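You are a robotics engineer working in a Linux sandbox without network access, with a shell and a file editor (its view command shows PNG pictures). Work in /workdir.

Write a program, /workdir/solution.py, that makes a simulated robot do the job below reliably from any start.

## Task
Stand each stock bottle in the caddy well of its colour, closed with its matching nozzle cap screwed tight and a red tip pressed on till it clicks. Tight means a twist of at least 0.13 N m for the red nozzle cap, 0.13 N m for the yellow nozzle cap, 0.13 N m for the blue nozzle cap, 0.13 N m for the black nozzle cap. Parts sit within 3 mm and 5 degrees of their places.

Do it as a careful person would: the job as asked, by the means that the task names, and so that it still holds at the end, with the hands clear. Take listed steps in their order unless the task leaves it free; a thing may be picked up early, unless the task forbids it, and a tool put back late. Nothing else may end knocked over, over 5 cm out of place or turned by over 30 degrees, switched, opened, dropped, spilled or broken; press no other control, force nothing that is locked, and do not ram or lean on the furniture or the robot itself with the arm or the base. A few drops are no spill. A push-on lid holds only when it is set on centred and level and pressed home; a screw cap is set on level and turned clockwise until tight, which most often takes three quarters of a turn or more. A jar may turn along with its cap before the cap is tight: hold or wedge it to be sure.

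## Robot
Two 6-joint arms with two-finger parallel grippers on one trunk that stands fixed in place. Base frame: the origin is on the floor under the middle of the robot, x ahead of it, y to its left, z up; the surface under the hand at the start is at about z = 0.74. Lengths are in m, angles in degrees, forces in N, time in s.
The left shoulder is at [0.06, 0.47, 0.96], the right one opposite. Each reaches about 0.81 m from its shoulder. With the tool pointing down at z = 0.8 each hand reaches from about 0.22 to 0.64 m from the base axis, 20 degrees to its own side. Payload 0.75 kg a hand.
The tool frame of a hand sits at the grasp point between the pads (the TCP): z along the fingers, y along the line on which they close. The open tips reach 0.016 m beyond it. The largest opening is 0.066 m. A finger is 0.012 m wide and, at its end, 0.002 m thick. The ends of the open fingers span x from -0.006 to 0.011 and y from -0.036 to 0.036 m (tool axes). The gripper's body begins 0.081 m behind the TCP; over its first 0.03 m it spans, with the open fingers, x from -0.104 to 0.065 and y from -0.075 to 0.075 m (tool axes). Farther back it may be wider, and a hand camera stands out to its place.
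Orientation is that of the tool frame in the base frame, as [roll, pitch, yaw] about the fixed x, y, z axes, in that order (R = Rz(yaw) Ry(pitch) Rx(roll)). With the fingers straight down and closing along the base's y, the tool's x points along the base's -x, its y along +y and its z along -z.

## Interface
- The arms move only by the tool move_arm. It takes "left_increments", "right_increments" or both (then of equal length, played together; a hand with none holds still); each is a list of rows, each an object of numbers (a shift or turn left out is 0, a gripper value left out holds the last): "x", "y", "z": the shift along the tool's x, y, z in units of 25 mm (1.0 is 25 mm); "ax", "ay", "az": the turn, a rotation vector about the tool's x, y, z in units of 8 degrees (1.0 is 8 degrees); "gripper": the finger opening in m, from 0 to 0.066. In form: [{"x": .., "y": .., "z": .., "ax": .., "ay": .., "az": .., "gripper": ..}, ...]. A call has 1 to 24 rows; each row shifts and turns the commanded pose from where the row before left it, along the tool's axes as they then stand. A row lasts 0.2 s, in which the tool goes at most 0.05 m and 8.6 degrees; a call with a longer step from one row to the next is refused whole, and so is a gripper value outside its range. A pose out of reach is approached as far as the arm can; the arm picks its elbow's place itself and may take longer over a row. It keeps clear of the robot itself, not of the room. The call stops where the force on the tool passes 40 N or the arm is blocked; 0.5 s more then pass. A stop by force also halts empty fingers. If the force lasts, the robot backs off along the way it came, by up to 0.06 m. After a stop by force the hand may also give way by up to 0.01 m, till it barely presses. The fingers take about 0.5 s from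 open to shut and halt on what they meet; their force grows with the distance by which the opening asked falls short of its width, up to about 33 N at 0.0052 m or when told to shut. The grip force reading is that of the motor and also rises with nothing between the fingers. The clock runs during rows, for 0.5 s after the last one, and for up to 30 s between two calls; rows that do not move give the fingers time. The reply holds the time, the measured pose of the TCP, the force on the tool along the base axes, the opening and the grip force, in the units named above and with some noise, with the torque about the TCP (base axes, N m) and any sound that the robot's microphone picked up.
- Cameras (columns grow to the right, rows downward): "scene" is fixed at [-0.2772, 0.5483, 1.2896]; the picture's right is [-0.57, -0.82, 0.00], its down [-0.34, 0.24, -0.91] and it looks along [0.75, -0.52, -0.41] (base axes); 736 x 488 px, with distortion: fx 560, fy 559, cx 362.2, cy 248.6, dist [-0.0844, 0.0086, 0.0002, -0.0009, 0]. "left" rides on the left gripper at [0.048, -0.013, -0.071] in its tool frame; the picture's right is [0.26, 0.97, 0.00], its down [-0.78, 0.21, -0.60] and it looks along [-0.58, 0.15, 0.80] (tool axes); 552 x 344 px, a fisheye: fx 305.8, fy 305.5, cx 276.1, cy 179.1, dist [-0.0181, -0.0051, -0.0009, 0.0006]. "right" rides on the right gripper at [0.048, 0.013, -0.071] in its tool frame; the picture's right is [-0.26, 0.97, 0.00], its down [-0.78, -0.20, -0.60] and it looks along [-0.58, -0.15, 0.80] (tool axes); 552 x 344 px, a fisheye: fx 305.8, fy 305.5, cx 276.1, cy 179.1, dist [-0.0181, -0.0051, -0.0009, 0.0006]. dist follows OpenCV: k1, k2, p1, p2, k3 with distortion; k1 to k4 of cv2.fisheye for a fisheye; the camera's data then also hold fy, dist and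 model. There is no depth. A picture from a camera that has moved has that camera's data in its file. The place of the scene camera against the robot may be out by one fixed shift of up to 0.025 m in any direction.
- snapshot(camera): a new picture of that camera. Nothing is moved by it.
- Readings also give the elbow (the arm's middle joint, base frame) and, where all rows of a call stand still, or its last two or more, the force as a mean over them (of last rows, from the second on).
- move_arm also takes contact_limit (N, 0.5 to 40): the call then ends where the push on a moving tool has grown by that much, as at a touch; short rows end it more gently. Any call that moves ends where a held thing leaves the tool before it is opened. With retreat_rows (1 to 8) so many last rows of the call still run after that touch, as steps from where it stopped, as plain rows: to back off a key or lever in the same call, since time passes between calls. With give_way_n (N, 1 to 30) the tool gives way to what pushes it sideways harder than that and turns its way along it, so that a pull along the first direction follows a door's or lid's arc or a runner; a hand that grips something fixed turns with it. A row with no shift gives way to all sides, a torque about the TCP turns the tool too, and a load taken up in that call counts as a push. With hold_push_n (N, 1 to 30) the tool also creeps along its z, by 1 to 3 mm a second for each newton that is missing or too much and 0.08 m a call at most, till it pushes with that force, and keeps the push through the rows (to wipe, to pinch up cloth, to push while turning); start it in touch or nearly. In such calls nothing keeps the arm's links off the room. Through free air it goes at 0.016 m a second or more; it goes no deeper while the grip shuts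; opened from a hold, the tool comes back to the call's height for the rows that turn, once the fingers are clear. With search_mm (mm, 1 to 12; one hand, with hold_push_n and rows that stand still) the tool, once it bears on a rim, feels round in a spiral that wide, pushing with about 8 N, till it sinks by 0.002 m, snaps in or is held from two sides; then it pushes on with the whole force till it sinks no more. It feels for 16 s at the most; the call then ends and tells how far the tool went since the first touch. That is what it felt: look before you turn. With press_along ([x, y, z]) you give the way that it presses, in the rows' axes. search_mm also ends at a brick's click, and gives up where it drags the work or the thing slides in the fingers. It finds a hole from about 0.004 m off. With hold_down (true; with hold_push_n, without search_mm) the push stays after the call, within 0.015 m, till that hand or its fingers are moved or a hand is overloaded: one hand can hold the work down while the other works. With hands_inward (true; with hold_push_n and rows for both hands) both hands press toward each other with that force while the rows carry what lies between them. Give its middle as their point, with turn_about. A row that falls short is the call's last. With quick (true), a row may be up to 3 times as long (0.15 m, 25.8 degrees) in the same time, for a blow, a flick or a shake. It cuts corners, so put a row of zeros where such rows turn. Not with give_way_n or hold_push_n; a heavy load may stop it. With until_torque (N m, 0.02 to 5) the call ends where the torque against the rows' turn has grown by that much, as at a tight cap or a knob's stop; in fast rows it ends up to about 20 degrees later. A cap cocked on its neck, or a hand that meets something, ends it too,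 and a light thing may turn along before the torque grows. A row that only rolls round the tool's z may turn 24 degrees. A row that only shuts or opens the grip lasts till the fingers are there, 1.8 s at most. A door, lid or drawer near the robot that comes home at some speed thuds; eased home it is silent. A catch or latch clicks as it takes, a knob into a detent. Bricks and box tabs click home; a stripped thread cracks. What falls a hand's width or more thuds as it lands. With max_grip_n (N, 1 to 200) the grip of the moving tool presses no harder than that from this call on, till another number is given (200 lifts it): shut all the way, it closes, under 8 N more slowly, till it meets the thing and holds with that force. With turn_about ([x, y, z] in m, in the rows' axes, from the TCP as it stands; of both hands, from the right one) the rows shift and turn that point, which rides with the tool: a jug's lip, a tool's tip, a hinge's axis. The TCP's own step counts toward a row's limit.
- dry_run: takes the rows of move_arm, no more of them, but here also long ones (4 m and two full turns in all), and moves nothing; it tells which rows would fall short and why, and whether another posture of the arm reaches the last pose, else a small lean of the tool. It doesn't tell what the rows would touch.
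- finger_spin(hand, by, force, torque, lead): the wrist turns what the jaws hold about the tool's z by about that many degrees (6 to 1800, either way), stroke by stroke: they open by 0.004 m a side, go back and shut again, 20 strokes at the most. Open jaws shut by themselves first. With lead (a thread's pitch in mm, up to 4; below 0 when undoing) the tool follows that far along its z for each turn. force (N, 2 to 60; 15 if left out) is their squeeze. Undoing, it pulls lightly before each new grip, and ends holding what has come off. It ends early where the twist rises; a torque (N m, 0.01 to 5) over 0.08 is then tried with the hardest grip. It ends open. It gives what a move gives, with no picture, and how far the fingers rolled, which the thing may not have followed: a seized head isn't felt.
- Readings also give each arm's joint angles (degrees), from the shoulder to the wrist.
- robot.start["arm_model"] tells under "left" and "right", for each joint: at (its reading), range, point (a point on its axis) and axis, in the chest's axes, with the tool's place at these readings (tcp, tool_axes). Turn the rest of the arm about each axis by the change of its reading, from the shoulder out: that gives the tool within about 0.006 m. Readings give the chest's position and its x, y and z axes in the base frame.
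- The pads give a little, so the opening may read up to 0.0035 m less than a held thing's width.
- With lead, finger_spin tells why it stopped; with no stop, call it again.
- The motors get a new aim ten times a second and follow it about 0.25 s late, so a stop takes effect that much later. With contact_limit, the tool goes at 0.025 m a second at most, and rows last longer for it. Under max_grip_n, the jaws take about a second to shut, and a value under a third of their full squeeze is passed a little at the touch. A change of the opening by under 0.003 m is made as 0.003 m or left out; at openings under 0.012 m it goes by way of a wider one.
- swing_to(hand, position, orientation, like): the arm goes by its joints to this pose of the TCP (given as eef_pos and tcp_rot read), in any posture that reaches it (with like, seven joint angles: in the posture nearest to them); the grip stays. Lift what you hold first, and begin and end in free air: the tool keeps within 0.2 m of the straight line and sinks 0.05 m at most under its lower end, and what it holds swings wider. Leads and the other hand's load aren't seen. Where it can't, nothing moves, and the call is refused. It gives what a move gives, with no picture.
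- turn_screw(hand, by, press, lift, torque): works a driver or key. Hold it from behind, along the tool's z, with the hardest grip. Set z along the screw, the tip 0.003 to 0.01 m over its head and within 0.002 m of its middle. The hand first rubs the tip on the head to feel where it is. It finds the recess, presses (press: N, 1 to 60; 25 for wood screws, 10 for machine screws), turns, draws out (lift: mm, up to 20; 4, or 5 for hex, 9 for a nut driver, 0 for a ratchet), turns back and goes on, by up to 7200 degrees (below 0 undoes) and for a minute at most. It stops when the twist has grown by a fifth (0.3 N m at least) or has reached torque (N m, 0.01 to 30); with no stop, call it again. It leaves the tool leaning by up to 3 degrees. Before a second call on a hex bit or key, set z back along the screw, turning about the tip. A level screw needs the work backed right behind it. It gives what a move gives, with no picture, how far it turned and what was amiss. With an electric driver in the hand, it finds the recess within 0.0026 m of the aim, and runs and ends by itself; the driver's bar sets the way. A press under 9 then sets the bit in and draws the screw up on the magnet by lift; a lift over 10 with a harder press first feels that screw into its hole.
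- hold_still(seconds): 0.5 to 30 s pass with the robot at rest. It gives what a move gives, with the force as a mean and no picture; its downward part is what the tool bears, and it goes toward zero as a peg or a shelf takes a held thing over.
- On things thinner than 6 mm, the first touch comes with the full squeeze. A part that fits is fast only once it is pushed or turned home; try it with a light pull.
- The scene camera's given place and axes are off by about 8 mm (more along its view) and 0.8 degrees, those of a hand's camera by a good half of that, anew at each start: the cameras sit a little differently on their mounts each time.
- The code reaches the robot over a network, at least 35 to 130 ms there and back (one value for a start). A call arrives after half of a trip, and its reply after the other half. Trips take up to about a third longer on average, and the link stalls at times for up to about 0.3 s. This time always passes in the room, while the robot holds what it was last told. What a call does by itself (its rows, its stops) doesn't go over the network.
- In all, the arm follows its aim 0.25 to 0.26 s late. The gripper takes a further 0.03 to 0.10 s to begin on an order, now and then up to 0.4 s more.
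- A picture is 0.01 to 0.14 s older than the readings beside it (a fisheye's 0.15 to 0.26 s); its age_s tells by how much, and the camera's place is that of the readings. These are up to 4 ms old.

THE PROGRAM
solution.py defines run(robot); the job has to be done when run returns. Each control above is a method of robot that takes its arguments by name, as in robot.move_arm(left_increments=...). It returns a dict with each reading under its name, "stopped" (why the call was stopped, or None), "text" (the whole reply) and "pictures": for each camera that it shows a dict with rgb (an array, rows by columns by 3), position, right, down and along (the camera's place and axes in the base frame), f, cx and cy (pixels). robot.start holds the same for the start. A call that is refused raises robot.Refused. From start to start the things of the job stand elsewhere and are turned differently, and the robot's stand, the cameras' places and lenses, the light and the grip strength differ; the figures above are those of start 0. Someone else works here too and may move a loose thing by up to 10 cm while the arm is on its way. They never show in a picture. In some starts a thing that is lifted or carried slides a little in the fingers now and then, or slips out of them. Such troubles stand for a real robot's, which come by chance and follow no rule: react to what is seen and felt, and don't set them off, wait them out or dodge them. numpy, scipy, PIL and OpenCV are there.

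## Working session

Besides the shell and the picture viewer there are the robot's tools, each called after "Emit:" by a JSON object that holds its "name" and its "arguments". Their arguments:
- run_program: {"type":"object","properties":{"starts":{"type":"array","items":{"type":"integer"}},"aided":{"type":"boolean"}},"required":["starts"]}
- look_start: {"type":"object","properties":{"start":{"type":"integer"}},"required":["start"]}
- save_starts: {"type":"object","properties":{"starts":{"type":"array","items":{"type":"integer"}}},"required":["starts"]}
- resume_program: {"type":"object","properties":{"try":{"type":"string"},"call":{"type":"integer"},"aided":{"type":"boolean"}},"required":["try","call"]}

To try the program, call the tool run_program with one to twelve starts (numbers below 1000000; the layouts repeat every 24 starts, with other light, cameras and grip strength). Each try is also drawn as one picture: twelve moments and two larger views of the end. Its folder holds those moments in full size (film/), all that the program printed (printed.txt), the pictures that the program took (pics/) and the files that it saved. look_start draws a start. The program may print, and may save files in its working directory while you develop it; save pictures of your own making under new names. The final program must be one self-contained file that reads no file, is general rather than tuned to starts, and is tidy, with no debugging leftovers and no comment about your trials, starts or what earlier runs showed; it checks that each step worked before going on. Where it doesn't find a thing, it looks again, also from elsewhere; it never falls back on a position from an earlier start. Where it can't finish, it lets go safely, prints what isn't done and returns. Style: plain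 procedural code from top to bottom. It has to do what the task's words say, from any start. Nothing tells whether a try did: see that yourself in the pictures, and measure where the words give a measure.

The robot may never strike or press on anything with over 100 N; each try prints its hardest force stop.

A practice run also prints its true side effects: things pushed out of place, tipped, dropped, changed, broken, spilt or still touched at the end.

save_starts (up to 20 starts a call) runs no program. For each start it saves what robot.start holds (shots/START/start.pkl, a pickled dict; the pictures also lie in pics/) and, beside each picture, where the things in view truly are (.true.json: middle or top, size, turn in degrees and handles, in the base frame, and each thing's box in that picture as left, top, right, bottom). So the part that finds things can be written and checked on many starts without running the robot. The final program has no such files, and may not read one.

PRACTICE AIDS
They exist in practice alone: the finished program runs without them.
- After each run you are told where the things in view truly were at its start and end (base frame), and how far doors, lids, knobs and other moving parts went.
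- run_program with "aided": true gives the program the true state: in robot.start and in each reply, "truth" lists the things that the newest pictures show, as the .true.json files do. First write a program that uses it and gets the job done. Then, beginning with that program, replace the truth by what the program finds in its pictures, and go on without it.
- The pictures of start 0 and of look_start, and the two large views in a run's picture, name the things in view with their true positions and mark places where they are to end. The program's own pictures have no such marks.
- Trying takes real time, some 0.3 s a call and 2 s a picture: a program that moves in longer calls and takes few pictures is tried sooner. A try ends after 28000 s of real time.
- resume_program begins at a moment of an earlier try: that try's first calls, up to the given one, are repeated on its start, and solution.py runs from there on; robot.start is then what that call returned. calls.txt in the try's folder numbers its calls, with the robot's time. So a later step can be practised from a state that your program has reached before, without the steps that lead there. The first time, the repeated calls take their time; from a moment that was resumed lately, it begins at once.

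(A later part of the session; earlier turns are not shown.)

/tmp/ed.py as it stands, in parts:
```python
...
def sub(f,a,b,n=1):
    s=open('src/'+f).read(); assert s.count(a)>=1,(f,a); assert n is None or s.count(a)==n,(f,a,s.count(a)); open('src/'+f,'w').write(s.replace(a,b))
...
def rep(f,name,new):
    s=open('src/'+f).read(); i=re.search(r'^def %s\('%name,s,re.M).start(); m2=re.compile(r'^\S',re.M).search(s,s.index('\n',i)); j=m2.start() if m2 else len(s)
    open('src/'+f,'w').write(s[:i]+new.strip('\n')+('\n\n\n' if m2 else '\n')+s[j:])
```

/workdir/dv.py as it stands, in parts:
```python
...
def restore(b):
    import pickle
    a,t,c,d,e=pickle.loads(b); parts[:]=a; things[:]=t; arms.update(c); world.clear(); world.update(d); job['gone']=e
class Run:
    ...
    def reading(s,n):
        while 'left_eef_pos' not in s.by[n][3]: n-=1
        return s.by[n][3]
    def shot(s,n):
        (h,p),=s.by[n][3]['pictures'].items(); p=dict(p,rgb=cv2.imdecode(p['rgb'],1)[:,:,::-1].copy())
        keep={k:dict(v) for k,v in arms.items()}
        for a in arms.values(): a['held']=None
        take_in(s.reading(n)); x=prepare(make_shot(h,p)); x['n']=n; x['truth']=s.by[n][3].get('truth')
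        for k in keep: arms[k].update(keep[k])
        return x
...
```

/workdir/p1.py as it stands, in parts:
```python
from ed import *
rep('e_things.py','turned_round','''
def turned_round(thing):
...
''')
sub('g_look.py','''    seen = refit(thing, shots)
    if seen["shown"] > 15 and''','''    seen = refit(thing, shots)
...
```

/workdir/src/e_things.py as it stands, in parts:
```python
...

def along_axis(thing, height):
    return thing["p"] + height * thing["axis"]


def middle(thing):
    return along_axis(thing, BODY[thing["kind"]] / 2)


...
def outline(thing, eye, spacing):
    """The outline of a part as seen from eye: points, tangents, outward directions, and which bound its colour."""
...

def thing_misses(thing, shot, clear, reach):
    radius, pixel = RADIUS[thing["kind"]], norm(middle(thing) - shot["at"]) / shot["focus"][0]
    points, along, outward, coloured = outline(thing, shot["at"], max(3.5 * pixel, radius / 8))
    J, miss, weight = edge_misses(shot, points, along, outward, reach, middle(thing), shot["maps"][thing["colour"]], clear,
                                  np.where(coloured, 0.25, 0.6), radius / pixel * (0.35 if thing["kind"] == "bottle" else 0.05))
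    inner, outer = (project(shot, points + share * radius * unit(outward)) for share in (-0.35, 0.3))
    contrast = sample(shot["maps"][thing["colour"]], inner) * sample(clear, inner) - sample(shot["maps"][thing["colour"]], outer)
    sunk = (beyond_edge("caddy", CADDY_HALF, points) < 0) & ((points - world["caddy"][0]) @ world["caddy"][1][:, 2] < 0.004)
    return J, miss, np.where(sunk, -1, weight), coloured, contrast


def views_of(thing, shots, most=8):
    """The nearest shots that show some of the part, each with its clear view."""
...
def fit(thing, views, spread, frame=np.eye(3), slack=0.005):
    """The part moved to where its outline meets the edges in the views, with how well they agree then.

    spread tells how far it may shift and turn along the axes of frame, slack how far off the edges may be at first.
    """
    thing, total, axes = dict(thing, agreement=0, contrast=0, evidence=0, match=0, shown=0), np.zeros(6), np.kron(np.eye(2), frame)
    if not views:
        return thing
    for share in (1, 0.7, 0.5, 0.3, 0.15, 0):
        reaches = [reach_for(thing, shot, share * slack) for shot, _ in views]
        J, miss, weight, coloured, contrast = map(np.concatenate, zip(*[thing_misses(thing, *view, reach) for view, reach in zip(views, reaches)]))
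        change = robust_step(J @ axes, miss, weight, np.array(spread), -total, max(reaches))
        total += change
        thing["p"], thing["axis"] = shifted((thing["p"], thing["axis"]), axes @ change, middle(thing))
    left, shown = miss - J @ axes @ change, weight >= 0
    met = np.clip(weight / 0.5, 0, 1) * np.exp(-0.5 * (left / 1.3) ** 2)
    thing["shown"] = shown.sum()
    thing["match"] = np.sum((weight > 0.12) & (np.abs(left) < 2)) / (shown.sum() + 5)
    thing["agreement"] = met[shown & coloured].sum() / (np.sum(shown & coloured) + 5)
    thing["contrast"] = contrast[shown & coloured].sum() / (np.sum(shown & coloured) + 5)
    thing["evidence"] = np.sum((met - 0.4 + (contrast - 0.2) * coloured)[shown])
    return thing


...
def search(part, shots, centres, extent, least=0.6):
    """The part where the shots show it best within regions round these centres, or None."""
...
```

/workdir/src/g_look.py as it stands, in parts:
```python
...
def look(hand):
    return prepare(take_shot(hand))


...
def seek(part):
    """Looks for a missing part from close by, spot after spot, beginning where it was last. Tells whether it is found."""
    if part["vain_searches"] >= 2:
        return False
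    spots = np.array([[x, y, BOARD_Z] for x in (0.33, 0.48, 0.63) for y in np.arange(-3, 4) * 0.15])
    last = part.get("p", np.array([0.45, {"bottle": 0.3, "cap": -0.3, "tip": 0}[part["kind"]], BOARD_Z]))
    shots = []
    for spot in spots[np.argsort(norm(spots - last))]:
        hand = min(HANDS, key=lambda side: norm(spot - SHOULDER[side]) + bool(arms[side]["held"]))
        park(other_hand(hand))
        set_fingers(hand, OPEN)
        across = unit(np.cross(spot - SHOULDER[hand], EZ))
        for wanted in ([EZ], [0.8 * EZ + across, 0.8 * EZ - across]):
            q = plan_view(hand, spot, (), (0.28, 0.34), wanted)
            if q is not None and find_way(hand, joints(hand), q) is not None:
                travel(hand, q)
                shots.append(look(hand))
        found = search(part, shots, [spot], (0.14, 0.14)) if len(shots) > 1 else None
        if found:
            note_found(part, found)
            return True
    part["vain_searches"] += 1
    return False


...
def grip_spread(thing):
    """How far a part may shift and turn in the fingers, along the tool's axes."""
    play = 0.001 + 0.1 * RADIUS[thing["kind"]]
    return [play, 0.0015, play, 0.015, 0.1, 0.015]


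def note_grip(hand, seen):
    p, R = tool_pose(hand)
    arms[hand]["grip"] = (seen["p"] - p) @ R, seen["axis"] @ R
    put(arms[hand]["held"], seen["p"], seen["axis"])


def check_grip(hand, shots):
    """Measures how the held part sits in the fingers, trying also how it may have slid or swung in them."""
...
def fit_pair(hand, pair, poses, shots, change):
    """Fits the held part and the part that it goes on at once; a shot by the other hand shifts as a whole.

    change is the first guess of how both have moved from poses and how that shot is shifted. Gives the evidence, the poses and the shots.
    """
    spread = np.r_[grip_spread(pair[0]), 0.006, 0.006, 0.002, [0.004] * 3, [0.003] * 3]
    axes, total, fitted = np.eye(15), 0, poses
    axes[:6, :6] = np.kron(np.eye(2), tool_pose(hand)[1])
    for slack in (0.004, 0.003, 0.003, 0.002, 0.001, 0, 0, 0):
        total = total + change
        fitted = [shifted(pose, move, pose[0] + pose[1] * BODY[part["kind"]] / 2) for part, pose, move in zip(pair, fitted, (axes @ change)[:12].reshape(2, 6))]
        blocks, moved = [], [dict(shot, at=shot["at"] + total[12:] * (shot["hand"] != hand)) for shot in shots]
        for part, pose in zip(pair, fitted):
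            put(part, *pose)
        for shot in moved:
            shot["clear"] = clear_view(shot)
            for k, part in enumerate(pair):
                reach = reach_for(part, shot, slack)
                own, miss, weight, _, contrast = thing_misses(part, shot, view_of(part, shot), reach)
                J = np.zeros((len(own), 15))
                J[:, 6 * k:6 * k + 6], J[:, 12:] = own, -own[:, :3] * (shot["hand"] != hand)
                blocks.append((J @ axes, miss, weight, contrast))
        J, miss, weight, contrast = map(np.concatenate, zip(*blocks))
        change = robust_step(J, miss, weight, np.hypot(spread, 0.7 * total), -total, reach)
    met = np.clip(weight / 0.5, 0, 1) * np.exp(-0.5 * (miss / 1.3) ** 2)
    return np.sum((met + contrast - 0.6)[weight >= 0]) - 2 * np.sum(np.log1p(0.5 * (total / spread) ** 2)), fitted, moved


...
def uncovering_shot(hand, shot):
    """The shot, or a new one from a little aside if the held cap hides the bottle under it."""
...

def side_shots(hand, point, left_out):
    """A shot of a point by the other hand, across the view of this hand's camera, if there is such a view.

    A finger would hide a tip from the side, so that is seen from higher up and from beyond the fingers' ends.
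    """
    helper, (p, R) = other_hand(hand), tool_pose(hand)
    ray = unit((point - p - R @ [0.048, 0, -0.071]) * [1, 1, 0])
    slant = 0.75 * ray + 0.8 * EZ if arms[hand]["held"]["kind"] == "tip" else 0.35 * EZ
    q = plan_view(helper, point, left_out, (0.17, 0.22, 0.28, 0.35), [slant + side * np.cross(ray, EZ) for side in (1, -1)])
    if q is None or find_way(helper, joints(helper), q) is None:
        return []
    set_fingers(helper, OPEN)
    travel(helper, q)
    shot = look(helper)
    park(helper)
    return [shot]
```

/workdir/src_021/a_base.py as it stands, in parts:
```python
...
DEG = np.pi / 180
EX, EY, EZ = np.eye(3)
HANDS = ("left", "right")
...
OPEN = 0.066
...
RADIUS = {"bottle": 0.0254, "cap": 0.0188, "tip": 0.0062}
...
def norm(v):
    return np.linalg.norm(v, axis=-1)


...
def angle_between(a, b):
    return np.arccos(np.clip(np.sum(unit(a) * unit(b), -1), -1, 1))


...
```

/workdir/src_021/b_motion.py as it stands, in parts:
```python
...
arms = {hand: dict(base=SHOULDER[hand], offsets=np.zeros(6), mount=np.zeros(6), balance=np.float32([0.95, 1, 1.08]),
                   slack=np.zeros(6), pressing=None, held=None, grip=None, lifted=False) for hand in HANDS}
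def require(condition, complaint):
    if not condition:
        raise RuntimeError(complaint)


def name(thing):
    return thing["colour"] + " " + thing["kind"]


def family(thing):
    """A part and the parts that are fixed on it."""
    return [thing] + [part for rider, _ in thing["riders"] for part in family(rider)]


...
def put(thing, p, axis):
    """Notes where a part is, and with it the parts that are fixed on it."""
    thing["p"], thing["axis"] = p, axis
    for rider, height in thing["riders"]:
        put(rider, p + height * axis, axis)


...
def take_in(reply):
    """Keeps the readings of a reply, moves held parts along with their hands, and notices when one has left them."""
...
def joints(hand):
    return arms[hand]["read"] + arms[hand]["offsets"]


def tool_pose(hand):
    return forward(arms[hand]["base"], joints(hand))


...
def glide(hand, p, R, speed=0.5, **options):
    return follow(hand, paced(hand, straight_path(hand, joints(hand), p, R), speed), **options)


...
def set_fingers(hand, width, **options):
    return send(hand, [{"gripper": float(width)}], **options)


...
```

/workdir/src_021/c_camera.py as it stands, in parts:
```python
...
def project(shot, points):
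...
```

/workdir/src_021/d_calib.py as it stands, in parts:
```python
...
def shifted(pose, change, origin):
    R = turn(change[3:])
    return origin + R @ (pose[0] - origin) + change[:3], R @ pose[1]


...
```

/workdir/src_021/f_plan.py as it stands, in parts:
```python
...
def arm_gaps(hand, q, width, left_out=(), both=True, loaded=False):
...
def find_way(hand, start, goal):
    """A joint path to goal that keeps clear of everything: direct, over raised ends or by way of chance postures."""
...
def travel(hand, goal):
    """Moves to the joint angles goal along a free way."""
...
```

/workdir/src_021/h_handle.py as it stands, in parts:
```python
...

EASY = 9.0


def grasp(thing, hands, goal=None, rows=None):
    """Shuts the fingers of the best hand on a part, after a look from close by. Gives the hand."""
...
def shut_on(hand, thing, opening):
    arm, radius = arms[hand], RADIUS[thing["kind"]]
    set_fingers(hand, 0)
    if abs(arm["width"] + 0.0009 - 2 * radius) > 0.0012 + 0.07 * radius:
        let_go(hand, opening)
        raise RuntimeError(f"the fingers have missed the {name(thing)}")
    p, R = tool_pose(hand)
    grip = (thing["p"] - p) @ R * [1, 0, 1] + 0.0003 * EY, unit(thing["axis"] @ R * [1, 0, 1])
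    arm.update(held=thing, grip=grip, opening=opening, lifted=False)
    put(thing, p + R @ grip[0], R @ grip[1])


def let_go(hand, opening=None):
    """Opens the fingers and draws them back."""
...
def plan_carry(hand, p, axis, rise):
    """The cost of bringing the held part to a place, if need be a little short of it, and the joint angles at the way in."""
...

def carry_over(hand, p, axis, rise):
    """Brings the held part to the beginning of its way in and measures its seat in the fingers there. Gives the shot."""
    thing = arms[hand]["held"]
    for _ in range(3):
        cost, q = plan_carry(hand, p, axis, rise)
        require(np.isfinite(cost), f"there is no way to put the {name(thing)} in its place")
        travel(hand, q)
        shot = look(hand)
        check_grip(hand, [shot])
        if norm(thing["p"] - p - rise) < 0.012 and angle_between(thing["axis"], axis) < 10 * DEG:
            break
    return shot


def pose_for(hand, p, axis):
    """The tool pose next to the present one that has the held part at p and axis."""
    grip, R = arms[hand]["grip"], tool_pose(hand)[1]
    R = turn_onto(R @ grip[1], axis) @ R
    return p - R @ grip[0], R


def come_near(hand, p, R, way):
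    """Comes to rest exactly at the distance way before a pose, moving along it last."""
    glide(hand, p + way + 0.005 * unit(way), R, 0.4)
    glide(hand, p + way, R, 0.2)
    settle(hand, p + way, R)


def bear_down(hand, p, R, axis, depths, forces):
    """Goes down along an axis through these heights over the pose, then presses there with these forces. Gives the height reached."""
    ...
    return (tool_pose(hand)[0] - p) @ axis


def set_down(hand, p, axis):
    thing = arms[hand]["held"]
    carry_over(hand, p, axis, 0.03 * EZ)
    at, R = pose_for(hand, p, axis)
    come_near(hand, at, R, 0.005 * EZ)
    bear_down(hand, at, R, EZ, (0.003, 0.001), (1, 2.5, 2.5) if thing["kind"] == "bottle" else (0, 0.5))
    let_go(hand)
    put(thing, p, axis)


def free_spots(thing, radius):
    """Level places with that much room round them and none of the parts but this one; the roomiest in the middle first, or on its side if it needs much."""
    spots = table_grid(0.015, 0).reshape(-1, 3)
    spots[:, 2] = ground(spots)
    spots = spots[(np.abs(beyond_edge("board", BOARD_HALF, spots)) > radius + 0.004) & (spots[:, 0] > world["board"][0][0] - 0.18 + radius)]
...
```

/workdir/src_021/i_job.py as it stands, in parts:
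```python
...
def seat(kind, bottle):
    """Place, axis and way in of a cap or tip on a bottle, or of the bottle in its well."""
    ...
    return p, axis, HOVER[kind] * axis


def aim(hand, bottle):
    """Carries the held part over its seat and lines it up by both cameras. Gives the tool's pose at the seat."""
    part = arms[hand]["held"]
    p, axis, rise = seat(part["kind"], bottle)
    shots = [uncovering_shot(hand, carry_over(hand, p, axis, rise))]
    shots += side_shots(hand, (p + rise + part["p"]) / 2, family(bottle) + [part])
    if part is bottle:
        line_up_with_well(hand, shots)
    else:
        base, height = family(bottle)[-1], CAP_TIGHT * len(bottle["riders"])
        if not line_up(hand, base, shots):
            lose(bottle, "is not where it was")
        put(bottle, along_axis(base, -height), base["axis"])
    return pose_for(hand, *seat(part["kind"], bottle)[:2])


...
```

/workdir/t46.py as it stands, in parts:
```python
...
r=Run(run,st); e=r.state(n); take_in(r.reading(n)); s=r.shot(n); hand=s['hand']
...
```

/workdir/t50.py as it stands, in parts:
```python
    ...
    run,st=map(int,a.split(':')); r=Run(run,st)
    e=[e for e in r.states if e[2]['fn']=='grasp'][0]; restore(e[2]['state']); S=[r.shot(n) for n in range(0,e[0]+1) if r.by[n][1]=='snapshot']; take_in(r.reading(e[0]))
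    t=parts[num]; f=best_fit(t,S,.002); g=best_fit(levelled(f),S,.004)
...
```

```bash
cd /workdir; cat > /tmp/e.py <<'E'
from ed import *
sub('e_things.py','''def thing_misses(thing, shot, clear, reach):
    radius, pixel = RADIUS[thing["kind"]], norm(middle(thing) - shot["at"]) / shot["focus"][0]
    points, along, outward, coloured = outline(thing, shot["at"], max(3.5 * pixel, radius / 8))
''','''def thing_misses(thing, shot, clear, reach):
    """The edge misses along a part's outline; also which points bound its colour, its contrast there, and how fully each point counts."""
    radius, pixel = RADIUS[thing["kind"]], norm(middle(thing) - shot["at"]) / shot["focus"][0]
    points, along, outward, coloured = outline(thing, shot["at"], max(3.5 * pixel, radius / 8))
    worth = np.minimum(1.4 * norm(project(shot, points + pixel * along) - project(shot, points)), 1) if WORTH else np.ones(len(points))
''')
sub('e_things.py','''    return J, miss, np.where(sunk, -1, weight), coloured, contrast
''','''    return J, miss, np.where(sunk, -1, weight), coloured, contrast, worth
''')
sub('e_things.py','''        J, miss, weight, coloured, contrast = map(np.concatenate, zip(*[thing_misses(thing, *view, reach) for view, reach in zip(views, reaches)]))
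''','''        blocks = [thing_misses(thing, *view, reach) for view, reach in zip(views, reaches)]
        J, miss, weight, coloured, contrast, worth = map(np.concatenate, zip(*blocks))
''')
sub('e_things.py','''    thing["evidence"] = np.sum((met - 0.4 + (contrast - 0.2) * coloured)[shown])''','''    thing["evidence"] = (met - 0.4 + (contrast - 0.2) * coloured)[shown] @ worth[shown]''')
sub('g_look.py','''own, miss, weight, _, contrast = thing_misses''','''own, miss, weight, _, contrast, _ = thing_misses''')
sub('e_things.py','''def along_axis(''','''WORTH = True


def along_axis(''')
E
./py /tmp/e.py; ./py t46.py 21 160 241; cat > t51.py <<'E'
# perturbed check_grip replay: t51.py RUN:ST..
from dv import *
import off,re
rng=np.random.default_rng(0)
for a in sys.argv[1:]:
    run,st=map(int,a.split(':')); r=Run(run,st)
    for e in r.states:
        if e[2]['fn']!='line_up' and e[2]['fn']!='side_shots': continue
        if e[2]['fn']=='side_shots':
            restore(e[2]['state']); h=[h for h in HANDS if arms[h]['lifted']][0]
            if arms[h]['held']['kind']!='bottle': continue
            ns=[e[0]]+[n for n in range(e[0]+1,e[0]+7) if r.by[n][1]=='snapshot'][:1]
            if r.by[ns[0]][1]!='snapshot': continue
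        else: ns=e[2]['shots']
        if len(ns)<2: continue
        restore(e[2]['state']); S=[r.shot(n) for n in ns]; take_in(r.reading(ns[0])); h=S[0]['hand']; t=arms[h]['held']; g=arms[h]['grip']; p,R=tool_pose(h); ref=dict(t)
        f=fit(t,views_of(t,S[:1]),grip_spread(t),R,slack=.006)
        rad=RADIUS[t['kind']]; slide=rng.choice([-1,1])*rng.uniform(.4,.9)*rad; ang=rng.choice([0,1])*rng.uniform(-35,35)
        at,ax=shifted((t['p']+slide*t['axis'],t['axis']),np.r_[0,0,0,ang*DEG*R[:,1]],p+R@[.0034,0,.01]); out=[]
        for w in (False,True):
          for k in (1,2):
            off.WORTH=w; put(t,at,ax); note_grip(h,t); off.wide=0; check_grip(h,S[:k]); out.append('%4.1f %2.0f'%(norm(middle(t)-middle(ref))*1000,angle_between(t['axis'],ref['axis'])/DEG))
        print(st,ns[0],t['kind'],t['colour'],'m%.2f sh%d slide %.1f ang %.0f |'%(f['match'],f['shown'],slide*1000,ang),' | '.join(out),flush=True)
E
(timeout 560 ./py t51.py 21:160 21:148 21:155 21:161 21:165 > /tmp/o1 2>&1 &  timeout 560 ./py t51.py 21:149 21:154 21:157 21:159 21:163 > /tmp/o2 2>&1; wait); cat /tmp/o1 /tmp/o2 | sort -k3,3 -s
```

```text
black bottle [318.04 -64.61 829.44] [('black stock bottle', [319.0, -59.0, 834.0], 0), ('black nozzle cap', [484.0, -222.0, 766.0], 0)]
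-7.4 0 0 0 [316. -62. 829.] tilt 1 shown 94 m0.55 a0.49 c0.01
29.1 0 -1 1 [315. -61. 812.] tilt 1 shown 84 m0.91 a0.73 c0.06
27.3 0 -1 0 [316. -62. 813.] tilt 1 shown 84 m0.89 a0.68 c0.06
27.2 0 -2 0 [316. -62. 813.] tilt 1 shown 82 m0.90 a0.70 c0.06
21.5 0 -2 -1 [318. -64. 813.] tilt 3 shown 84 m0.83 a0.63 c0.07
29.1 0 -1 1 [315. -61. 812.] tilt 1 shown 84 m0.91 a0.73 c0.06
27.3 0 -1 0 [316. -62. 813.] tilt 1 shown 84 m0.89 a0.68 c0.06
27.2 0 -2 0 [316. -62. 813.] tilt 1 shown 82 m0.90 a0.70 c0.06
160 193 bottle yellow m0.86 sh66 slide 19.4 ang 3 | 10.3  9 |  1.4  0 | 10.3  9 |  1.6  1
160 494 bottle red m0.85 sh68 slide -15.5 ang -0 | 18.8  0 |  1.6  1 | 18.8  0 |  1.6  1
160 796 bottle blue m0.89 sh74 slide 18.9 ang 11 | 20.5 18 |  0.9  1 | 20.5 18 |  0.9  1
148 198 bottle blue m0.90 sh78 slide -21.5 ang 0 | 20.5  0 |  2.1  2 | 20.5  0 |  2.1  2
148 375 bottle yellow m0.91 sh70 slide -13.0 ang 9 | 15.0 21 |  1.3  1 |  0.1  0 |  1.3  1
148 548 bottle black m0.91 sh81 slide 12.1 ang -0 |  0.2  0 |  2.8  0 |  0.2  0 |  2.8  0
148 734 bottle red m0.87 sh71 slide 14.0 ang 12 | 16.1  3 |  2.5  0 | 16.1  3 |  2.5  0
155 199 bottle blue m0.86 sh58 slide -22.3 ang -0 | 20.2  0 |  1.7  1 | 20.2  0 |  1.7  1
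155 389 bottle yellow m0.70 sh56 slide -16.9 ang 0 |  3.6  3 |  1.6  1 |  3.6  3 |  1.6  1
155 567 bottle red m0.83 sh53 slide 22.5 ang -34 |  0.7  1 |  1.5  1 |  0.7  1 |  1.5  1
155 734 bottle black m0.89 sh65 slide -16.3 ang -19 | 105.3 76 |  2.5  1 |  0.2  0 |  2.5  1
161 193 bottle yellow m0.75 sh63 slide 19.5 ang 0 |  3.2  3 |  0.2  0 |  3.2  3 |  0.2  0
161 359 bottle black m0.93 sh81 slide -20.8 ang -0 | 20.4  0 | 21.4  0 | 20.4  0 | 21.4  0
161 542 bottle red m0.84 sh59 slide -13.0 ang -26 |  9.5  9 |  0.8  1 |  9.5  9 |  0.8  1
161 753 bottle blue m0.77 sh17 slide -20.6 ang 0 | 45.6 25 |  2.0  1 | 45.6 25 |  2.0  1
165 257 bottle black m0.95 sh116 slide 21.7 ang -0 | 18.0  0 |  1.2  1 | 18.0  0 |  2.1  2
165 429 bottle blue m0.78 sh63 slide -13.6 ang 14 |  6.6  7 |  2.0  1 |  2.6  2 |  2.0  1
165 614 bottle red m0.77 sh64 slide -22.6 ang 0 |  6.1  6 |  1.6  1 |  6.1  6 |  1.6  1
149 261 bottle blue m0.83 sh59 slide 19.4 ang 3 | 54.8 59 |  2.2  1 |  4.2  5 |  2.2  1
149 435 bottle red m0.90 sh83 slide 21.1 ang 0 | 25.2 30 | 17.5  0 |  0.6  0 | 17.5  0
149 609 bottle black m0.88 sh85 slide -15.0 ang 35 |  7.8  7 |  2.9  0 |  0.2  0 |  2.9  0
149 784 bottle yellow m0.81 sh21 slide 16.8 ang -13 | 40.9 24 |  1.9  1 | 23.2 12 |  1.9  1
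154 217 bottle black m0.93 sh75 slide 14.5 ang -8 | 14.0  0 |  4.9  0 | 14.0  0 |  4.9  0
154 412 bottle blue m0.62 sh67 slide -21.3 ang -0 | 19.3  3 |  3.8  3 | 19.3  3 |  3.8  3
154 589 bottle yellow m0.83 sh64 slide 12.7 ang -0 | 47.0 45 |  2.6  1 |  0.4  0 |  2.6  1
154 766 bottle red m0.91 sh81 slide 18.1 ang 0 | 17.1  1 |  1.5  0 | 17.1  1 |  1.5  0
157 204 bottle black m0.91 sh73 slide 16.0 ang 18 | 19.9 26 |  2.1  2 |  3.4  1 |  2.1  2
157 380 bottle red m0.79 sh58 slide 11.6 ang 16 |  0.2  0 |  2.0  0 |  0.2  0 |  2.0  0
157 559 bottle blue m0.82 sh73 slide -22.5 ang 0 | 21.8  0 |  0.9  1 | 21.8  0 |  0.9  1
157 800 bottle yellow m0.77 sh17 slide -15.8 ang 30 | 16.3  1 |  5.1  1 |  0.9  0 |  2.0  0
159 192 bottle black m0.94 sh73 slide -16.7 ang 30 |  0.7  1 |  1.4  1 |  2.1  2 |  1.4  1
159 370 bottle yellow m0.83 sh65 slide -13.4 ang -18 |  5.4  6 |  4.6  3 |  5.4  6 |  4.6  3
159 543 bottle red m0.87 sh66 slide 17.3 ang -15 |  2.2  2 |  0.5  0 |  2.2  2 |  0.5  0
159 782 bottle blue m0.75 sh15 slide -20.9 ang -25 | 49.4 32 |  3.7  1 | 43.2 30 |  3.7  1
163 205 bottle yellow m0.93 sh80 slide -14.8 ang -0 | 16.5  0 | 20.0  0 | 16.5  0 | 20.0  0
163 383 bottle blue m0.93 sh79 slide -15.0 ang -0 | 15.2  0 |  1.0  0 | 15.2  0 |  1.0  0
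163 569 bottle black m0.87 sh84 slide 16.6 ang -11 | 27.9 27 |  3.4  1 |  0.9  0 |  3.4  1
160 94 cap yellow m0.77 sh48 slide 10.1 ang -32 |  0.1  0 |  1.2  2 |  0.1  0 |  0.7  1
160 264 cap black m0.91 sh50 slide 15.2 ang -35 |  0.1  0 |  0.1  0 |  0.1  0 |  0.1  0
160 398 cap red m0.86 sh51 slide -7.8 ang 16 |  0.0  0 |  1.8  3 |  0.0  0 |  1.8  3
160 619 cap blue m0.85 sh54 slide -13.8 ang 0 |  0.0  0 |  0.2  0 |  0.0  0 |  0.2  0
148 89 cap blue m0.85 sh49 slide 11.2 ang -26 |  0.5  0 |  2.5  0 |  0.5  0 |  2.5  0
148 266 cap yellow m0.82 sh52 slide 12.9 ang -0 |  0.1  0 |  1.2  0 |  0.1  0 |  1.2  0
148 445 cap black m0.87 sh50 slide -15.3 ang 0 |  0.3  0 |  2.5  0 |  0.3  0 |  2.5  0
148 615 cap red m0.81 sh49 slide 9.7 ang -31 |  0.0  0 |  2.8  0 |  0.0  0 |  2.7  1
155 96 cap blue m0.83 sh49 slide 16.4 ang -0 |  0.3  2 |  1.9  3 |  0.3  2 |  1.9  3
155 277 cap yellow m0.85 sh49 slide -13.4 ang 0 |  0.2  0 |  2.8  0 |  0.2  0 |  2.8  0
155 454 cap red m0.81 sh49 slide -14.4 ang 0 |  0.2  1 |  0.7  1 |  0.2  1 |  0.7  1
155 632 cap black m0.82 sh50 slide -16.7 ang 32 |  0.2  0 |  2.5  1 |  0.2  0 |  2.5  1
161 87 cap yellow m0.90 sh45 slide 16.2 ang -16 |  0.6  3 |  0.6  3 |  0.6  3 |  0.6  3
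161 256 cap black m0.86 sh44 slide 14.3 ang -0 |  0.4  4 |  0.6  4 |  0.4  4 |  0.6  4
161 427 cap red m0.85 sh43 slide 11.6 ang 0 |  1.2  3 |  0.3  3 |  1.2  3 |  0.3  3
161 641 cap blue m0.90 sh45 slide 13.0 ang 0 |  1.4  3 |  0.8  3 |  1.4  3 |  0.8  3
165 152 cap black m0.83 sh49 slide 11.0 ang 4 |  0.3  0 |  0.1  0 |  0.3  0 |  0.1  0
165 323 cap blue m0.80 sh50 slide 11.4 ang 23 |  0.0  0 |  4.6  1 |  0.0  0 |  4.6  1
165 503 cap red m0.73 sh50 slide 8.7 ang 26 |  0.2  3 |  2.4  1 |  0.2  3 |  2.4  1
165 682 cap yellow m0.85 sh50 slide -10.1 ang 0 |  0.7  4 |  2.1  0 |  0.7  4 |  2.1  0
149 156 cap blue m0.89 sh50 slide 10.1 ang -32 |  0.6  0 |  0.5  0 |  0.6  0 |  0.5  0
149 328 cap red m0.89 sh48 slide 15.2 ang -35 |  0.5  1 |  2.1  1 |  0.5  1 |  2.1  1
149 503 cap black m0.74 sh48 slide -11.5 ang -0 |  0.2  2 |  1.7  3 |  0.2  2 |  1.7  3
149 678 cap yellow m0.83 sh47 slide 14.0 ang 11 |  0.3  2 |  0.6  3 |  0.3  2 |  0.5  2
154 98 cap black m0.75 sh54 slide -15.9 ang 0 |  0.1  0 |  2.8  0 |  0.1  0 |  2.8  0
154 289 cap blue m0.84 sh52 slide -9.7 ang 9 |  0.3  0 |  0.2  0 |  0.3  0 |  0.2  0
154 482 cap yellow m0.88 sh53 slide 8.9 ang -0 |  0.1  0 |  0.1  0 |  0.1  0 |  0.1  0
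154 654 cap red m0.84 sh52 slide 10.3 ang 12 |  0.0  0 |  2.9 12 |  0.0  0 |  2.9 12
157 94 cap black m0.85 sh49 slide -16.5 ang -0 |  0.1  0 |  0.1  0 |  0.1  0 |  0.1  0
157 274 cap red m0.89 sh51 slide -12.5 ang 0 |  0.1  0 |  0.2  0 |  0.1  0 |  0.2  0
157 446 cap blue m0.89 sh51 slide 16.6 ang -34 |  0.1  0 |  0.2  0 |  0.1  0 |  0.2  0
157 692 cap yellow m0.89 sh52 slide -12.0 ang -19 |  4.1 24 |  2.4  1 |  4.1 24 |  2.4  1
159 91 cap black m0.74 sh49 slide 14.4 ang 0 |  0.2  0 |  1.3  3 |  0.2  0 |  1.3  3
159 255 cap yellow m0.85 sh50 slide -15.4 ang -0 |  0.1  0 |  0.5  2 |  0.1  0 |  0.5  2
159 443 cap red m0.88 sh45 slide -9.6 ang -26 |  1.9 21 |  0.3  1 |  1.9 21 |  0.3  1
159 608 cap blue m0.78 sh50 slide -15.2 ang 0 |  0.2  1 |  1.2  0 |  0.2  1 |  1.2  0
163 90 cap yellow m0.85 sh50 slide 16.1 ang -0 |  0.7  1 |  1.7 15 |  0.7  1 |  1.7 15
163 274 cap blue m0.66 sh51 slide -10.1 ang 14 |  0.5  0 |  2.6  2 |  0.5  0 |  2.6  2
163 461 cap black m0.66 sh71 slide -16.7 ang 0 |  0.2  1 |  4.1  2 |  0.2  1 |  4.1  2
163 667 cap red m0.85 sh50 slide 10.5 ang -22 |  0.2  0 |  2.9 24 |  0.2  0 |  2.9 24
160 164 tip red m0.79 sh52 slide -5.0 ang 0 |  1.3  1 |  2.3  1 |  1.3  1 |  2.3  1
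160 469 tip red m0.71 sh46 slide 5.2 ang 0 |  1.0  1 |  0.6  3 |  1.0  1 |  0.6  3
160 765 tip red m0.89 sh49 slide -3.7 ang 35 |  0.4 24 |  4.2  2 |  2.4  0 |  4.1  2
148 168 tip red m0.90 sh53 slide 4.1 ang -13 |  2.1 10 |  1.1  4 |  2.1 10 |  1.1  4
148 349 tip red m0.88 sh54 slide 3.5 ang -8 |  0.1  1 |  0.7  0 |  0.1  1 |  0.7  0
148 519 tip red m0.90 sh55 slide -5.2 ang -0 |  1.7  1 |  0.9  3 |  1.7  1 |  0.9  3
148 699 tip red m0.82 sh45 slide 3.1 ang -0 |  0.2  0 |  2.1  4 |  0.2  0 |  2.1  4
155 173 tip red m0.80 sh45 slide 4.4 ang 0 |  0.4  2 |  0.5  1 |  0.4  2 |  0.5  1
155 360 tip red m0.86 sh37 slide 3.9 ang 18 |  0.3 20 |  3.3  1 |  0.3 20 |  3.3  1
155 536 tip red m0.89 sh40 slide 2.8 ang 16 |  2.6  0 |  0.4  7 |  1.5 20 |  0.4  7
155 706 tip red m0.83 sh25 slide -5.5 ang 0 |  1.4  0 |  0.8  2 |  1.4  0 |  0.8  2
161 165 tip red m0.80 sh39 slide -3.9 ang 30 |  1.3  2 |  1.1  5 |  1.3 12 |  1.1  5
161 329 tip red m0.84 sh40 slide -4.1 ang 30 |  0.0  1 |  0.1  1 |  0.0  1 |  0.4  0
161 513 tip red m0.76 sh57 slide -3.3 ang -18 |  3.1  2 |  2.3  8 |  3.1  2 |  3.8  1
161 722 tip red m0.79 sh42 slide 4.2 ang -15 |  0.8 15 |  1.3 12 |  0.8 15 |  1.3 12
165 229 tip red m0.84 sh26 slide -5.1 ang -25 |  2.6 26 |  2.0  2 |  2.6 26 |  2.0  2
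165 399 tip red m0.75 sh54 slide -3.6 ang -0 |  1.1  0 |  1.4  0 |  1.1  0 |  1.4  0
165 585 tip red m0.70 sh41 slide -3.7 ang -0 |  0.2  1 |  3.9  5 |  0.2  1 |  3.9  5
165 754 tip red m0.84 sh27 slide 4.1 ang -11 |  0.4  9 |  1.2  4 |  0.4  9 |  1.2  4
149 233 tip red m0.76 sh29 slide -5.0 ang 0 |  4.0  3 |  3.0  5 |  4.0  3 |  3.0  5
149 406 tip red m0.75 sh43 slide -2.6 ang 16 |  2.2 13 |  1.8 14 |  2.2 13 |  1.8 14
149 577 tip red m0.83 sh24 slide -4.6 ang 0 |  3.2  2 |  2.0  1 |  3.2  2 |  2.0  1
149 756 tip red m0.70 sh45 slide 3.7 ang -26 |  0.8 22 |  1.0 22 |  0.8 22 |  1.0 22
154 173 tip red m0.90 sh56 slide 4.3 ang -0 |  0.9  1 |  1.1  5 |  0.9  1 |  1.1  5
154 381 tip red m0.83 sh48 slide -5.1 ang 0 |  0.9  0 |  2.3 28 |  0.9  0 |  4.2 13
154 558 tip red m0.80 sh45 slide 3.2 ang -31 |  1.2 30 |  2.3 24 |  1.2 30 |  1.7 28
154 738 tip red m0.90 sh53 slide 5.4 ang -0 |  0.3  2 |  2.2  1 |  0.3  2 |  2.2  1
157 174 tip red m0.91 sh53 slide -4.4 ang 0 |  0.3  1 |  0.1  1 |  0.3  1 |  0.1  1
157 351 tip red m0.73 sh55 slide -4.8 ang 0 |  0.2  1 |  0.3  0 |  0.2  1 |  0.3  0
157 530 tip red m0.75 sh47 slide -5.5 ang 32 |  0.6 12 |  2.9  1 |  2.7  1 |  2.9  1
157 765 tip red m0.75 sh51 slide 5.3 ang -16 |  0.7 25 |  0.3  3 |  0.7 25 |  0.3  3
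159 167 tip red m0.84 sh45 slide 4.7 ang -0 |  2.2  1 |  1.5  0 |  2.2  1 |  1.5  0
159 340 tip red m0.84 sh45 slide 3.8 ang 0 |  0.2  1 |  1.1  1 |  0.2  1 |  1.1  1
159 517 tip red m0.79 sh28 slide 4.3 ang 0 |  1.5  5 |  3.3  3 |  1.5  5 |  3.3  3
159 747 tip red m0.72 sh35 slide 3.6 ang 4 |  2.7  3 |  2.1  0 |  2.7  3 |  2.1  0
163 175 tip red m0.90 sh44 slide 3.8 ang 23 |  0.2  3 |  2.9  2 |  0.2  3 |  2.9  2
163 357 tip red m0.82 sh51 slide 2.9 ang 26 |  2.0  3 |  0.9  5 |  0.8  8 |  1.0  8
163 540 tip red m0.75 sh43 slide -3.3 ang 0 |  0.2  1 |  3.8  1 |  0.2  1 |  3.8  1
```

```bash
cd /workdir; cat > /tmp/e.py <<'E'
from ed import *
sub('e_things.py','''WORTH = True


''','')
sub('e_things.py',''' if WORTH else np.ones(len(points))''','')
rep('g_look.py','check_grip','''def fit_in_fingers(hand, thing, shots, slack=0.006):
    return fit(thing, views_of(thing, shots), grip_spread(thing), tool_pose(hand)[1], slack)


def check_grip(hand, shots):
    """Measures how the held part sits in the fingers."""
    seen = fit_in_fingers(hand, arms[hand]["held"], shots)
    if seen["shown"] > 15 and seen["match"] > 0.4:
        note_grip(hand, seen)


def has_slid(hand, shots):
    """Tries how the held part may have slid or swung in the fingers. Notes it and tells so if the shots bear that out."""
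    thing, (p, R) = arms[hand]["held"], tool_pose(hand)
    step, pivot = 0.5 * RADIUS[thing["kind"]], p + R @ [0.0034, 0, 0.01]
    best = fit_in_fingers(hand, thing, shots)
    lead = best["evidence"] + 6
    for angle, along, across in itertools.product(range(-60, 61, 15), range(-2, 3), range(-1, 2)):
        at, axis = shifted((thing["p"], thing["axis"]), np.r_[0, 0, 0, angle * DEG * R[:, 1]], pivot)
        at = at + step * (along * axis + 0.8 * across * np.cross(axis, R[:, 1]))
        seen = fit_in_fingers(hand, dict(thing, p=at, axis=axis), shots, 0.6 * step)
        merit = seen["evidence"] - abs(angle) / 10 - abs(along) - abs(across)
        if merit > lead and seen["match"] > 0.55:
            best, lead = seen, merit
    slid = best["match"] > 0.4 and (norm(middle(best) - middle(thing)) > 0.005 or angle_between(best["axis"], thing["axis"]) > 12 * DEG)
    if slid:
        note_grip(hand, best)
    return slid
''')
E
./py /tmp/e.py; cat > t51.py <<'E'
# perturbed has_slid replay; dumps all hypotheses: t51.py RUN:ST..
from dv import *
import off,re
rng=np.random.default_rng(0); H=[]; ff=off.fit_in_fingers
def spy(*a):
    f=ff(*a); H.append((f['evidence'],f['match'],f['shown'],middle(f),f['axis'])); return f
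off.fit_in_fingers=spy
for a in sys.argv[1:]:
    run,st=map(int,a.split(':')); r=Run(run,st); D=[]
    for e in r.states:
        if e[2]['fn']!='line_up' and e[2]['fn']!='side_shots': continue
        if e[2]['fn']=='side_shots':
            restore(e[2]['state']); h=[h for h in HANDS if arms[h]['lifted']][0]
            if arms[h]['held']['kind']!='bottle': continue
            ns=[e[0]]+[n for n in range(e[0]+1,e[0]+7) if r.by[n][1]=='snapshot'][:1]
            if r.by[ns[0]][1]!='snapshot': continue
        else: ns=e[2]['shots']
        if len(ns)<2: continue
        restore(e[2]['state']); S=[r.shot(n) for n in ns]; take_in(r.reading(ns[0])); h=S[0]['hand']; t=arms[h]['held']; p,R=tool_pose(h); ref=dict(t)
        rad=RADIUS[t['kind']]
        for slide,ang in ((0,0),(rng.choice([-1,1])*rng.uniform(.3,.9)*rad,rng.choice([0,1])*rng.uniform(-35,35))):
            at,ax=shifted((ref['p']+slide*ref['axis'],ref['axis']),np.r_[0,0,0,ang*DEG*R[:,1]],p+R@[.0034,0,.01])
            put(t,at,ax); note_grip(h,t); H.clear(); m0=middle(t); has_slid(h,S); D.append(dict(st=st,n=ns,kind=t['kind'],colour=t['colour'],slide=slide,ang=ang,ref=(middle(ref),ref['axis']),start=(m0,ax),H=list(H)))
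    pickle.dump(D,open('/tmp/hs_%d_%d.pkl'%(run,st),'wb'))
E
(./py t51.py 21:160 21:148 21:155 21:161 21:165 21:122 19:123 19:126 19:128 19:129 > /tmp/o1 2>&1 &  ./py t51.py 21:149 21:154 21:157 21:159 21:163 21:162 19:132 19:140 19:142 19:143 > /tmp/o2 2>&1; wait); cat /tmp/o1 /tmp/o2; ls /tmp/hs_*
```

```text
Still running in the background as job /tmp/bash_jobs.1000/a5fa68b0c57a (pid 8592).
```

```bash
cd /workdir; grep -h -E 'bear \(1, 2.5|bear \(0, 0.5' runs/01[89]_start1*/trace.txt runs/021_start1*/trace.txt | python3 -c "
import sys,re,numpy as np
z={}
for l in sys.stdin:
    v=[float(x) for x in re.search(r'e \[(.*?)\]',l)[1].split()]; z.setdefault('(1,' in l,[]).append(v[2])
for k in z: print(k,np.sort(z[k]))
"; cat > /tmp/e.py <<'E'
from ed import *
rep('h_handle.py','carry_over','''def carry_over(hand, p, axis, rise, below=()):
    """Brings the held part to the beginning of its way in and measures its seat in the fingers there. Gives the shots of both hands."""
    thing = arms[hand]["held"]
    for _ in range(3):
        cost, q = plan_carry(hand, p, axis, rise)
        require(np.isfinite(cost), f"there is no way to put the {name(thing)} in its place")
        travel(hand, q)
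        shots = [uncovering_shot(hand, look(hand)) if below else look(hand)]
        shots += side_shots(hand, (p + rise + thing["p"]) / 2, [*below, *family(thing)])
        if not has_slid(hand, shots):
            check_grip(hand, shots[:1])
            break
    return shots
''')
rep('h_handle.py','set_down','''def set_down(hand, p, axis):
    """Leaves the held part at a place; measures it once more if it does not meet the ground at the expected height."""
    thing = arms[hand]["held"]
    for last_try in (False, True):
        carry_over(hand, p, axis, 0.03 * EZ)
        at, R = pose_for(hand, p, axis)
        come_near(hand, at, R, 0.005 * EZ)
        height = bear_down(hand, at, R, EZ, (0.003, 0.001), (1, 2.5, 2.5) if thing["kind"] == "bottle" else (0, 0.5))
        if abs(height) < 0.005 or last_try:
            break
        glide(hand, at + 0.03 * EZ, R, 0.3)
    let_go(hand)
    put(thing, p, axis)
''')
sub('i_job.py','''    p, axis, rise = seat(part["kind"], bottle)
    shots = [uncovering_shot(hand, carry_over(hand, p, axis, rise))]
    shots += side_shots(hand, (p + rise + part["p"]) / 2, family(bottle) + [part])
''','''    shots = carry_over(hand, *seat(part["kind"], bottle), family(bottle))
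''')
sub('h_handle.py','''    arm, radius = arms[hand], RADIUS[thing["kind"]]
    set_fingers(hand, 0)
    if abs(arm["width"] + 0.0009 - 2 * radius) > 0.0012 + 0.07 * radius:
''','''    arm, (narrowest, widest) = arms[hand], GRIPPED[thing["kind"]]
    set_fingers(hand, 0)
    if not narrowest - 0.0003 * min(thing["troubles"], 2) < arm["width"] < widest:
''')
sub('h_handle.py','''EASY = 9.0
''','''EASY = 9.0
# The openings that are read when a part is well between the fingers.
GRIPPED = {"bottle": (0.0472, 0.0529), "cap": (0.0345, 0.0392), "tip": (0.01055, 0.0131)}
''')
sub('g_look.py','''for x in (0.33, 0.48, 0.63) for y''','''for x in (0.33, 0.48, 0.63, 0.76) for y''')
sub('g_look.py','''            if q is not None and find_way(hand, joints(hand), q) is not None:
                travel(hand, q)
                shots.append(look(hand))''','''            if q is not None and arm_gaps(hand, q, OPEN).min() > 0.005 and find_way(hand, joints(hand), q) is not None:
                travel(hand, q)
                shots.append(look(hand))''')
E
./py /tmp/e.py
```

```text
True [-10.5  -1.9  -1.4  -1.4  -1.2  -1.2  -1.1  -1.1  -1.1  -1.   -1.   -0.8
  -0.8  -0.8  -0.6  -0.5  -0.5  -0.4  -0.4  -0.4  -0.3  -0.3  -0.3  -0.2
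  -0.2  -0.2  -0.1  -0.1  -0.1  -0.1   0.    0.    0.    0.    0.1   0.1
   0.1   0.2   0.3   0.3   0.3   0.3   0.4   0.4   0.4   0.4   0.4   0.5
   0.5   0.5   0.6   0.6   0.6   0.6   0.6   0.6   0.7   0.7   0.7   0.7
   0.7   0.7   0.7   0.7   0.8   0.9   0.9   0.9   0.9   0.9   0.9   0.9
   0.9   1.    1.    1.    1.    1.    1.    1.1   1.1   1.1   1.2   1.2
   1.2   1.3   1.3   1.3   1.3   1.3   1.3   1.4   1.4   1.4   1.5   1.5
   1.5   1.5   1.5   1.5   1.6   1.6   1.6   1.6   1.9   1.9   2.    2.
   2.1   2.1   2.5   3.    3.2   3.2   3.5   3.6   4.4   7.2]
False [0.2 0.6 0.6 1.  1.2 4.1]
```

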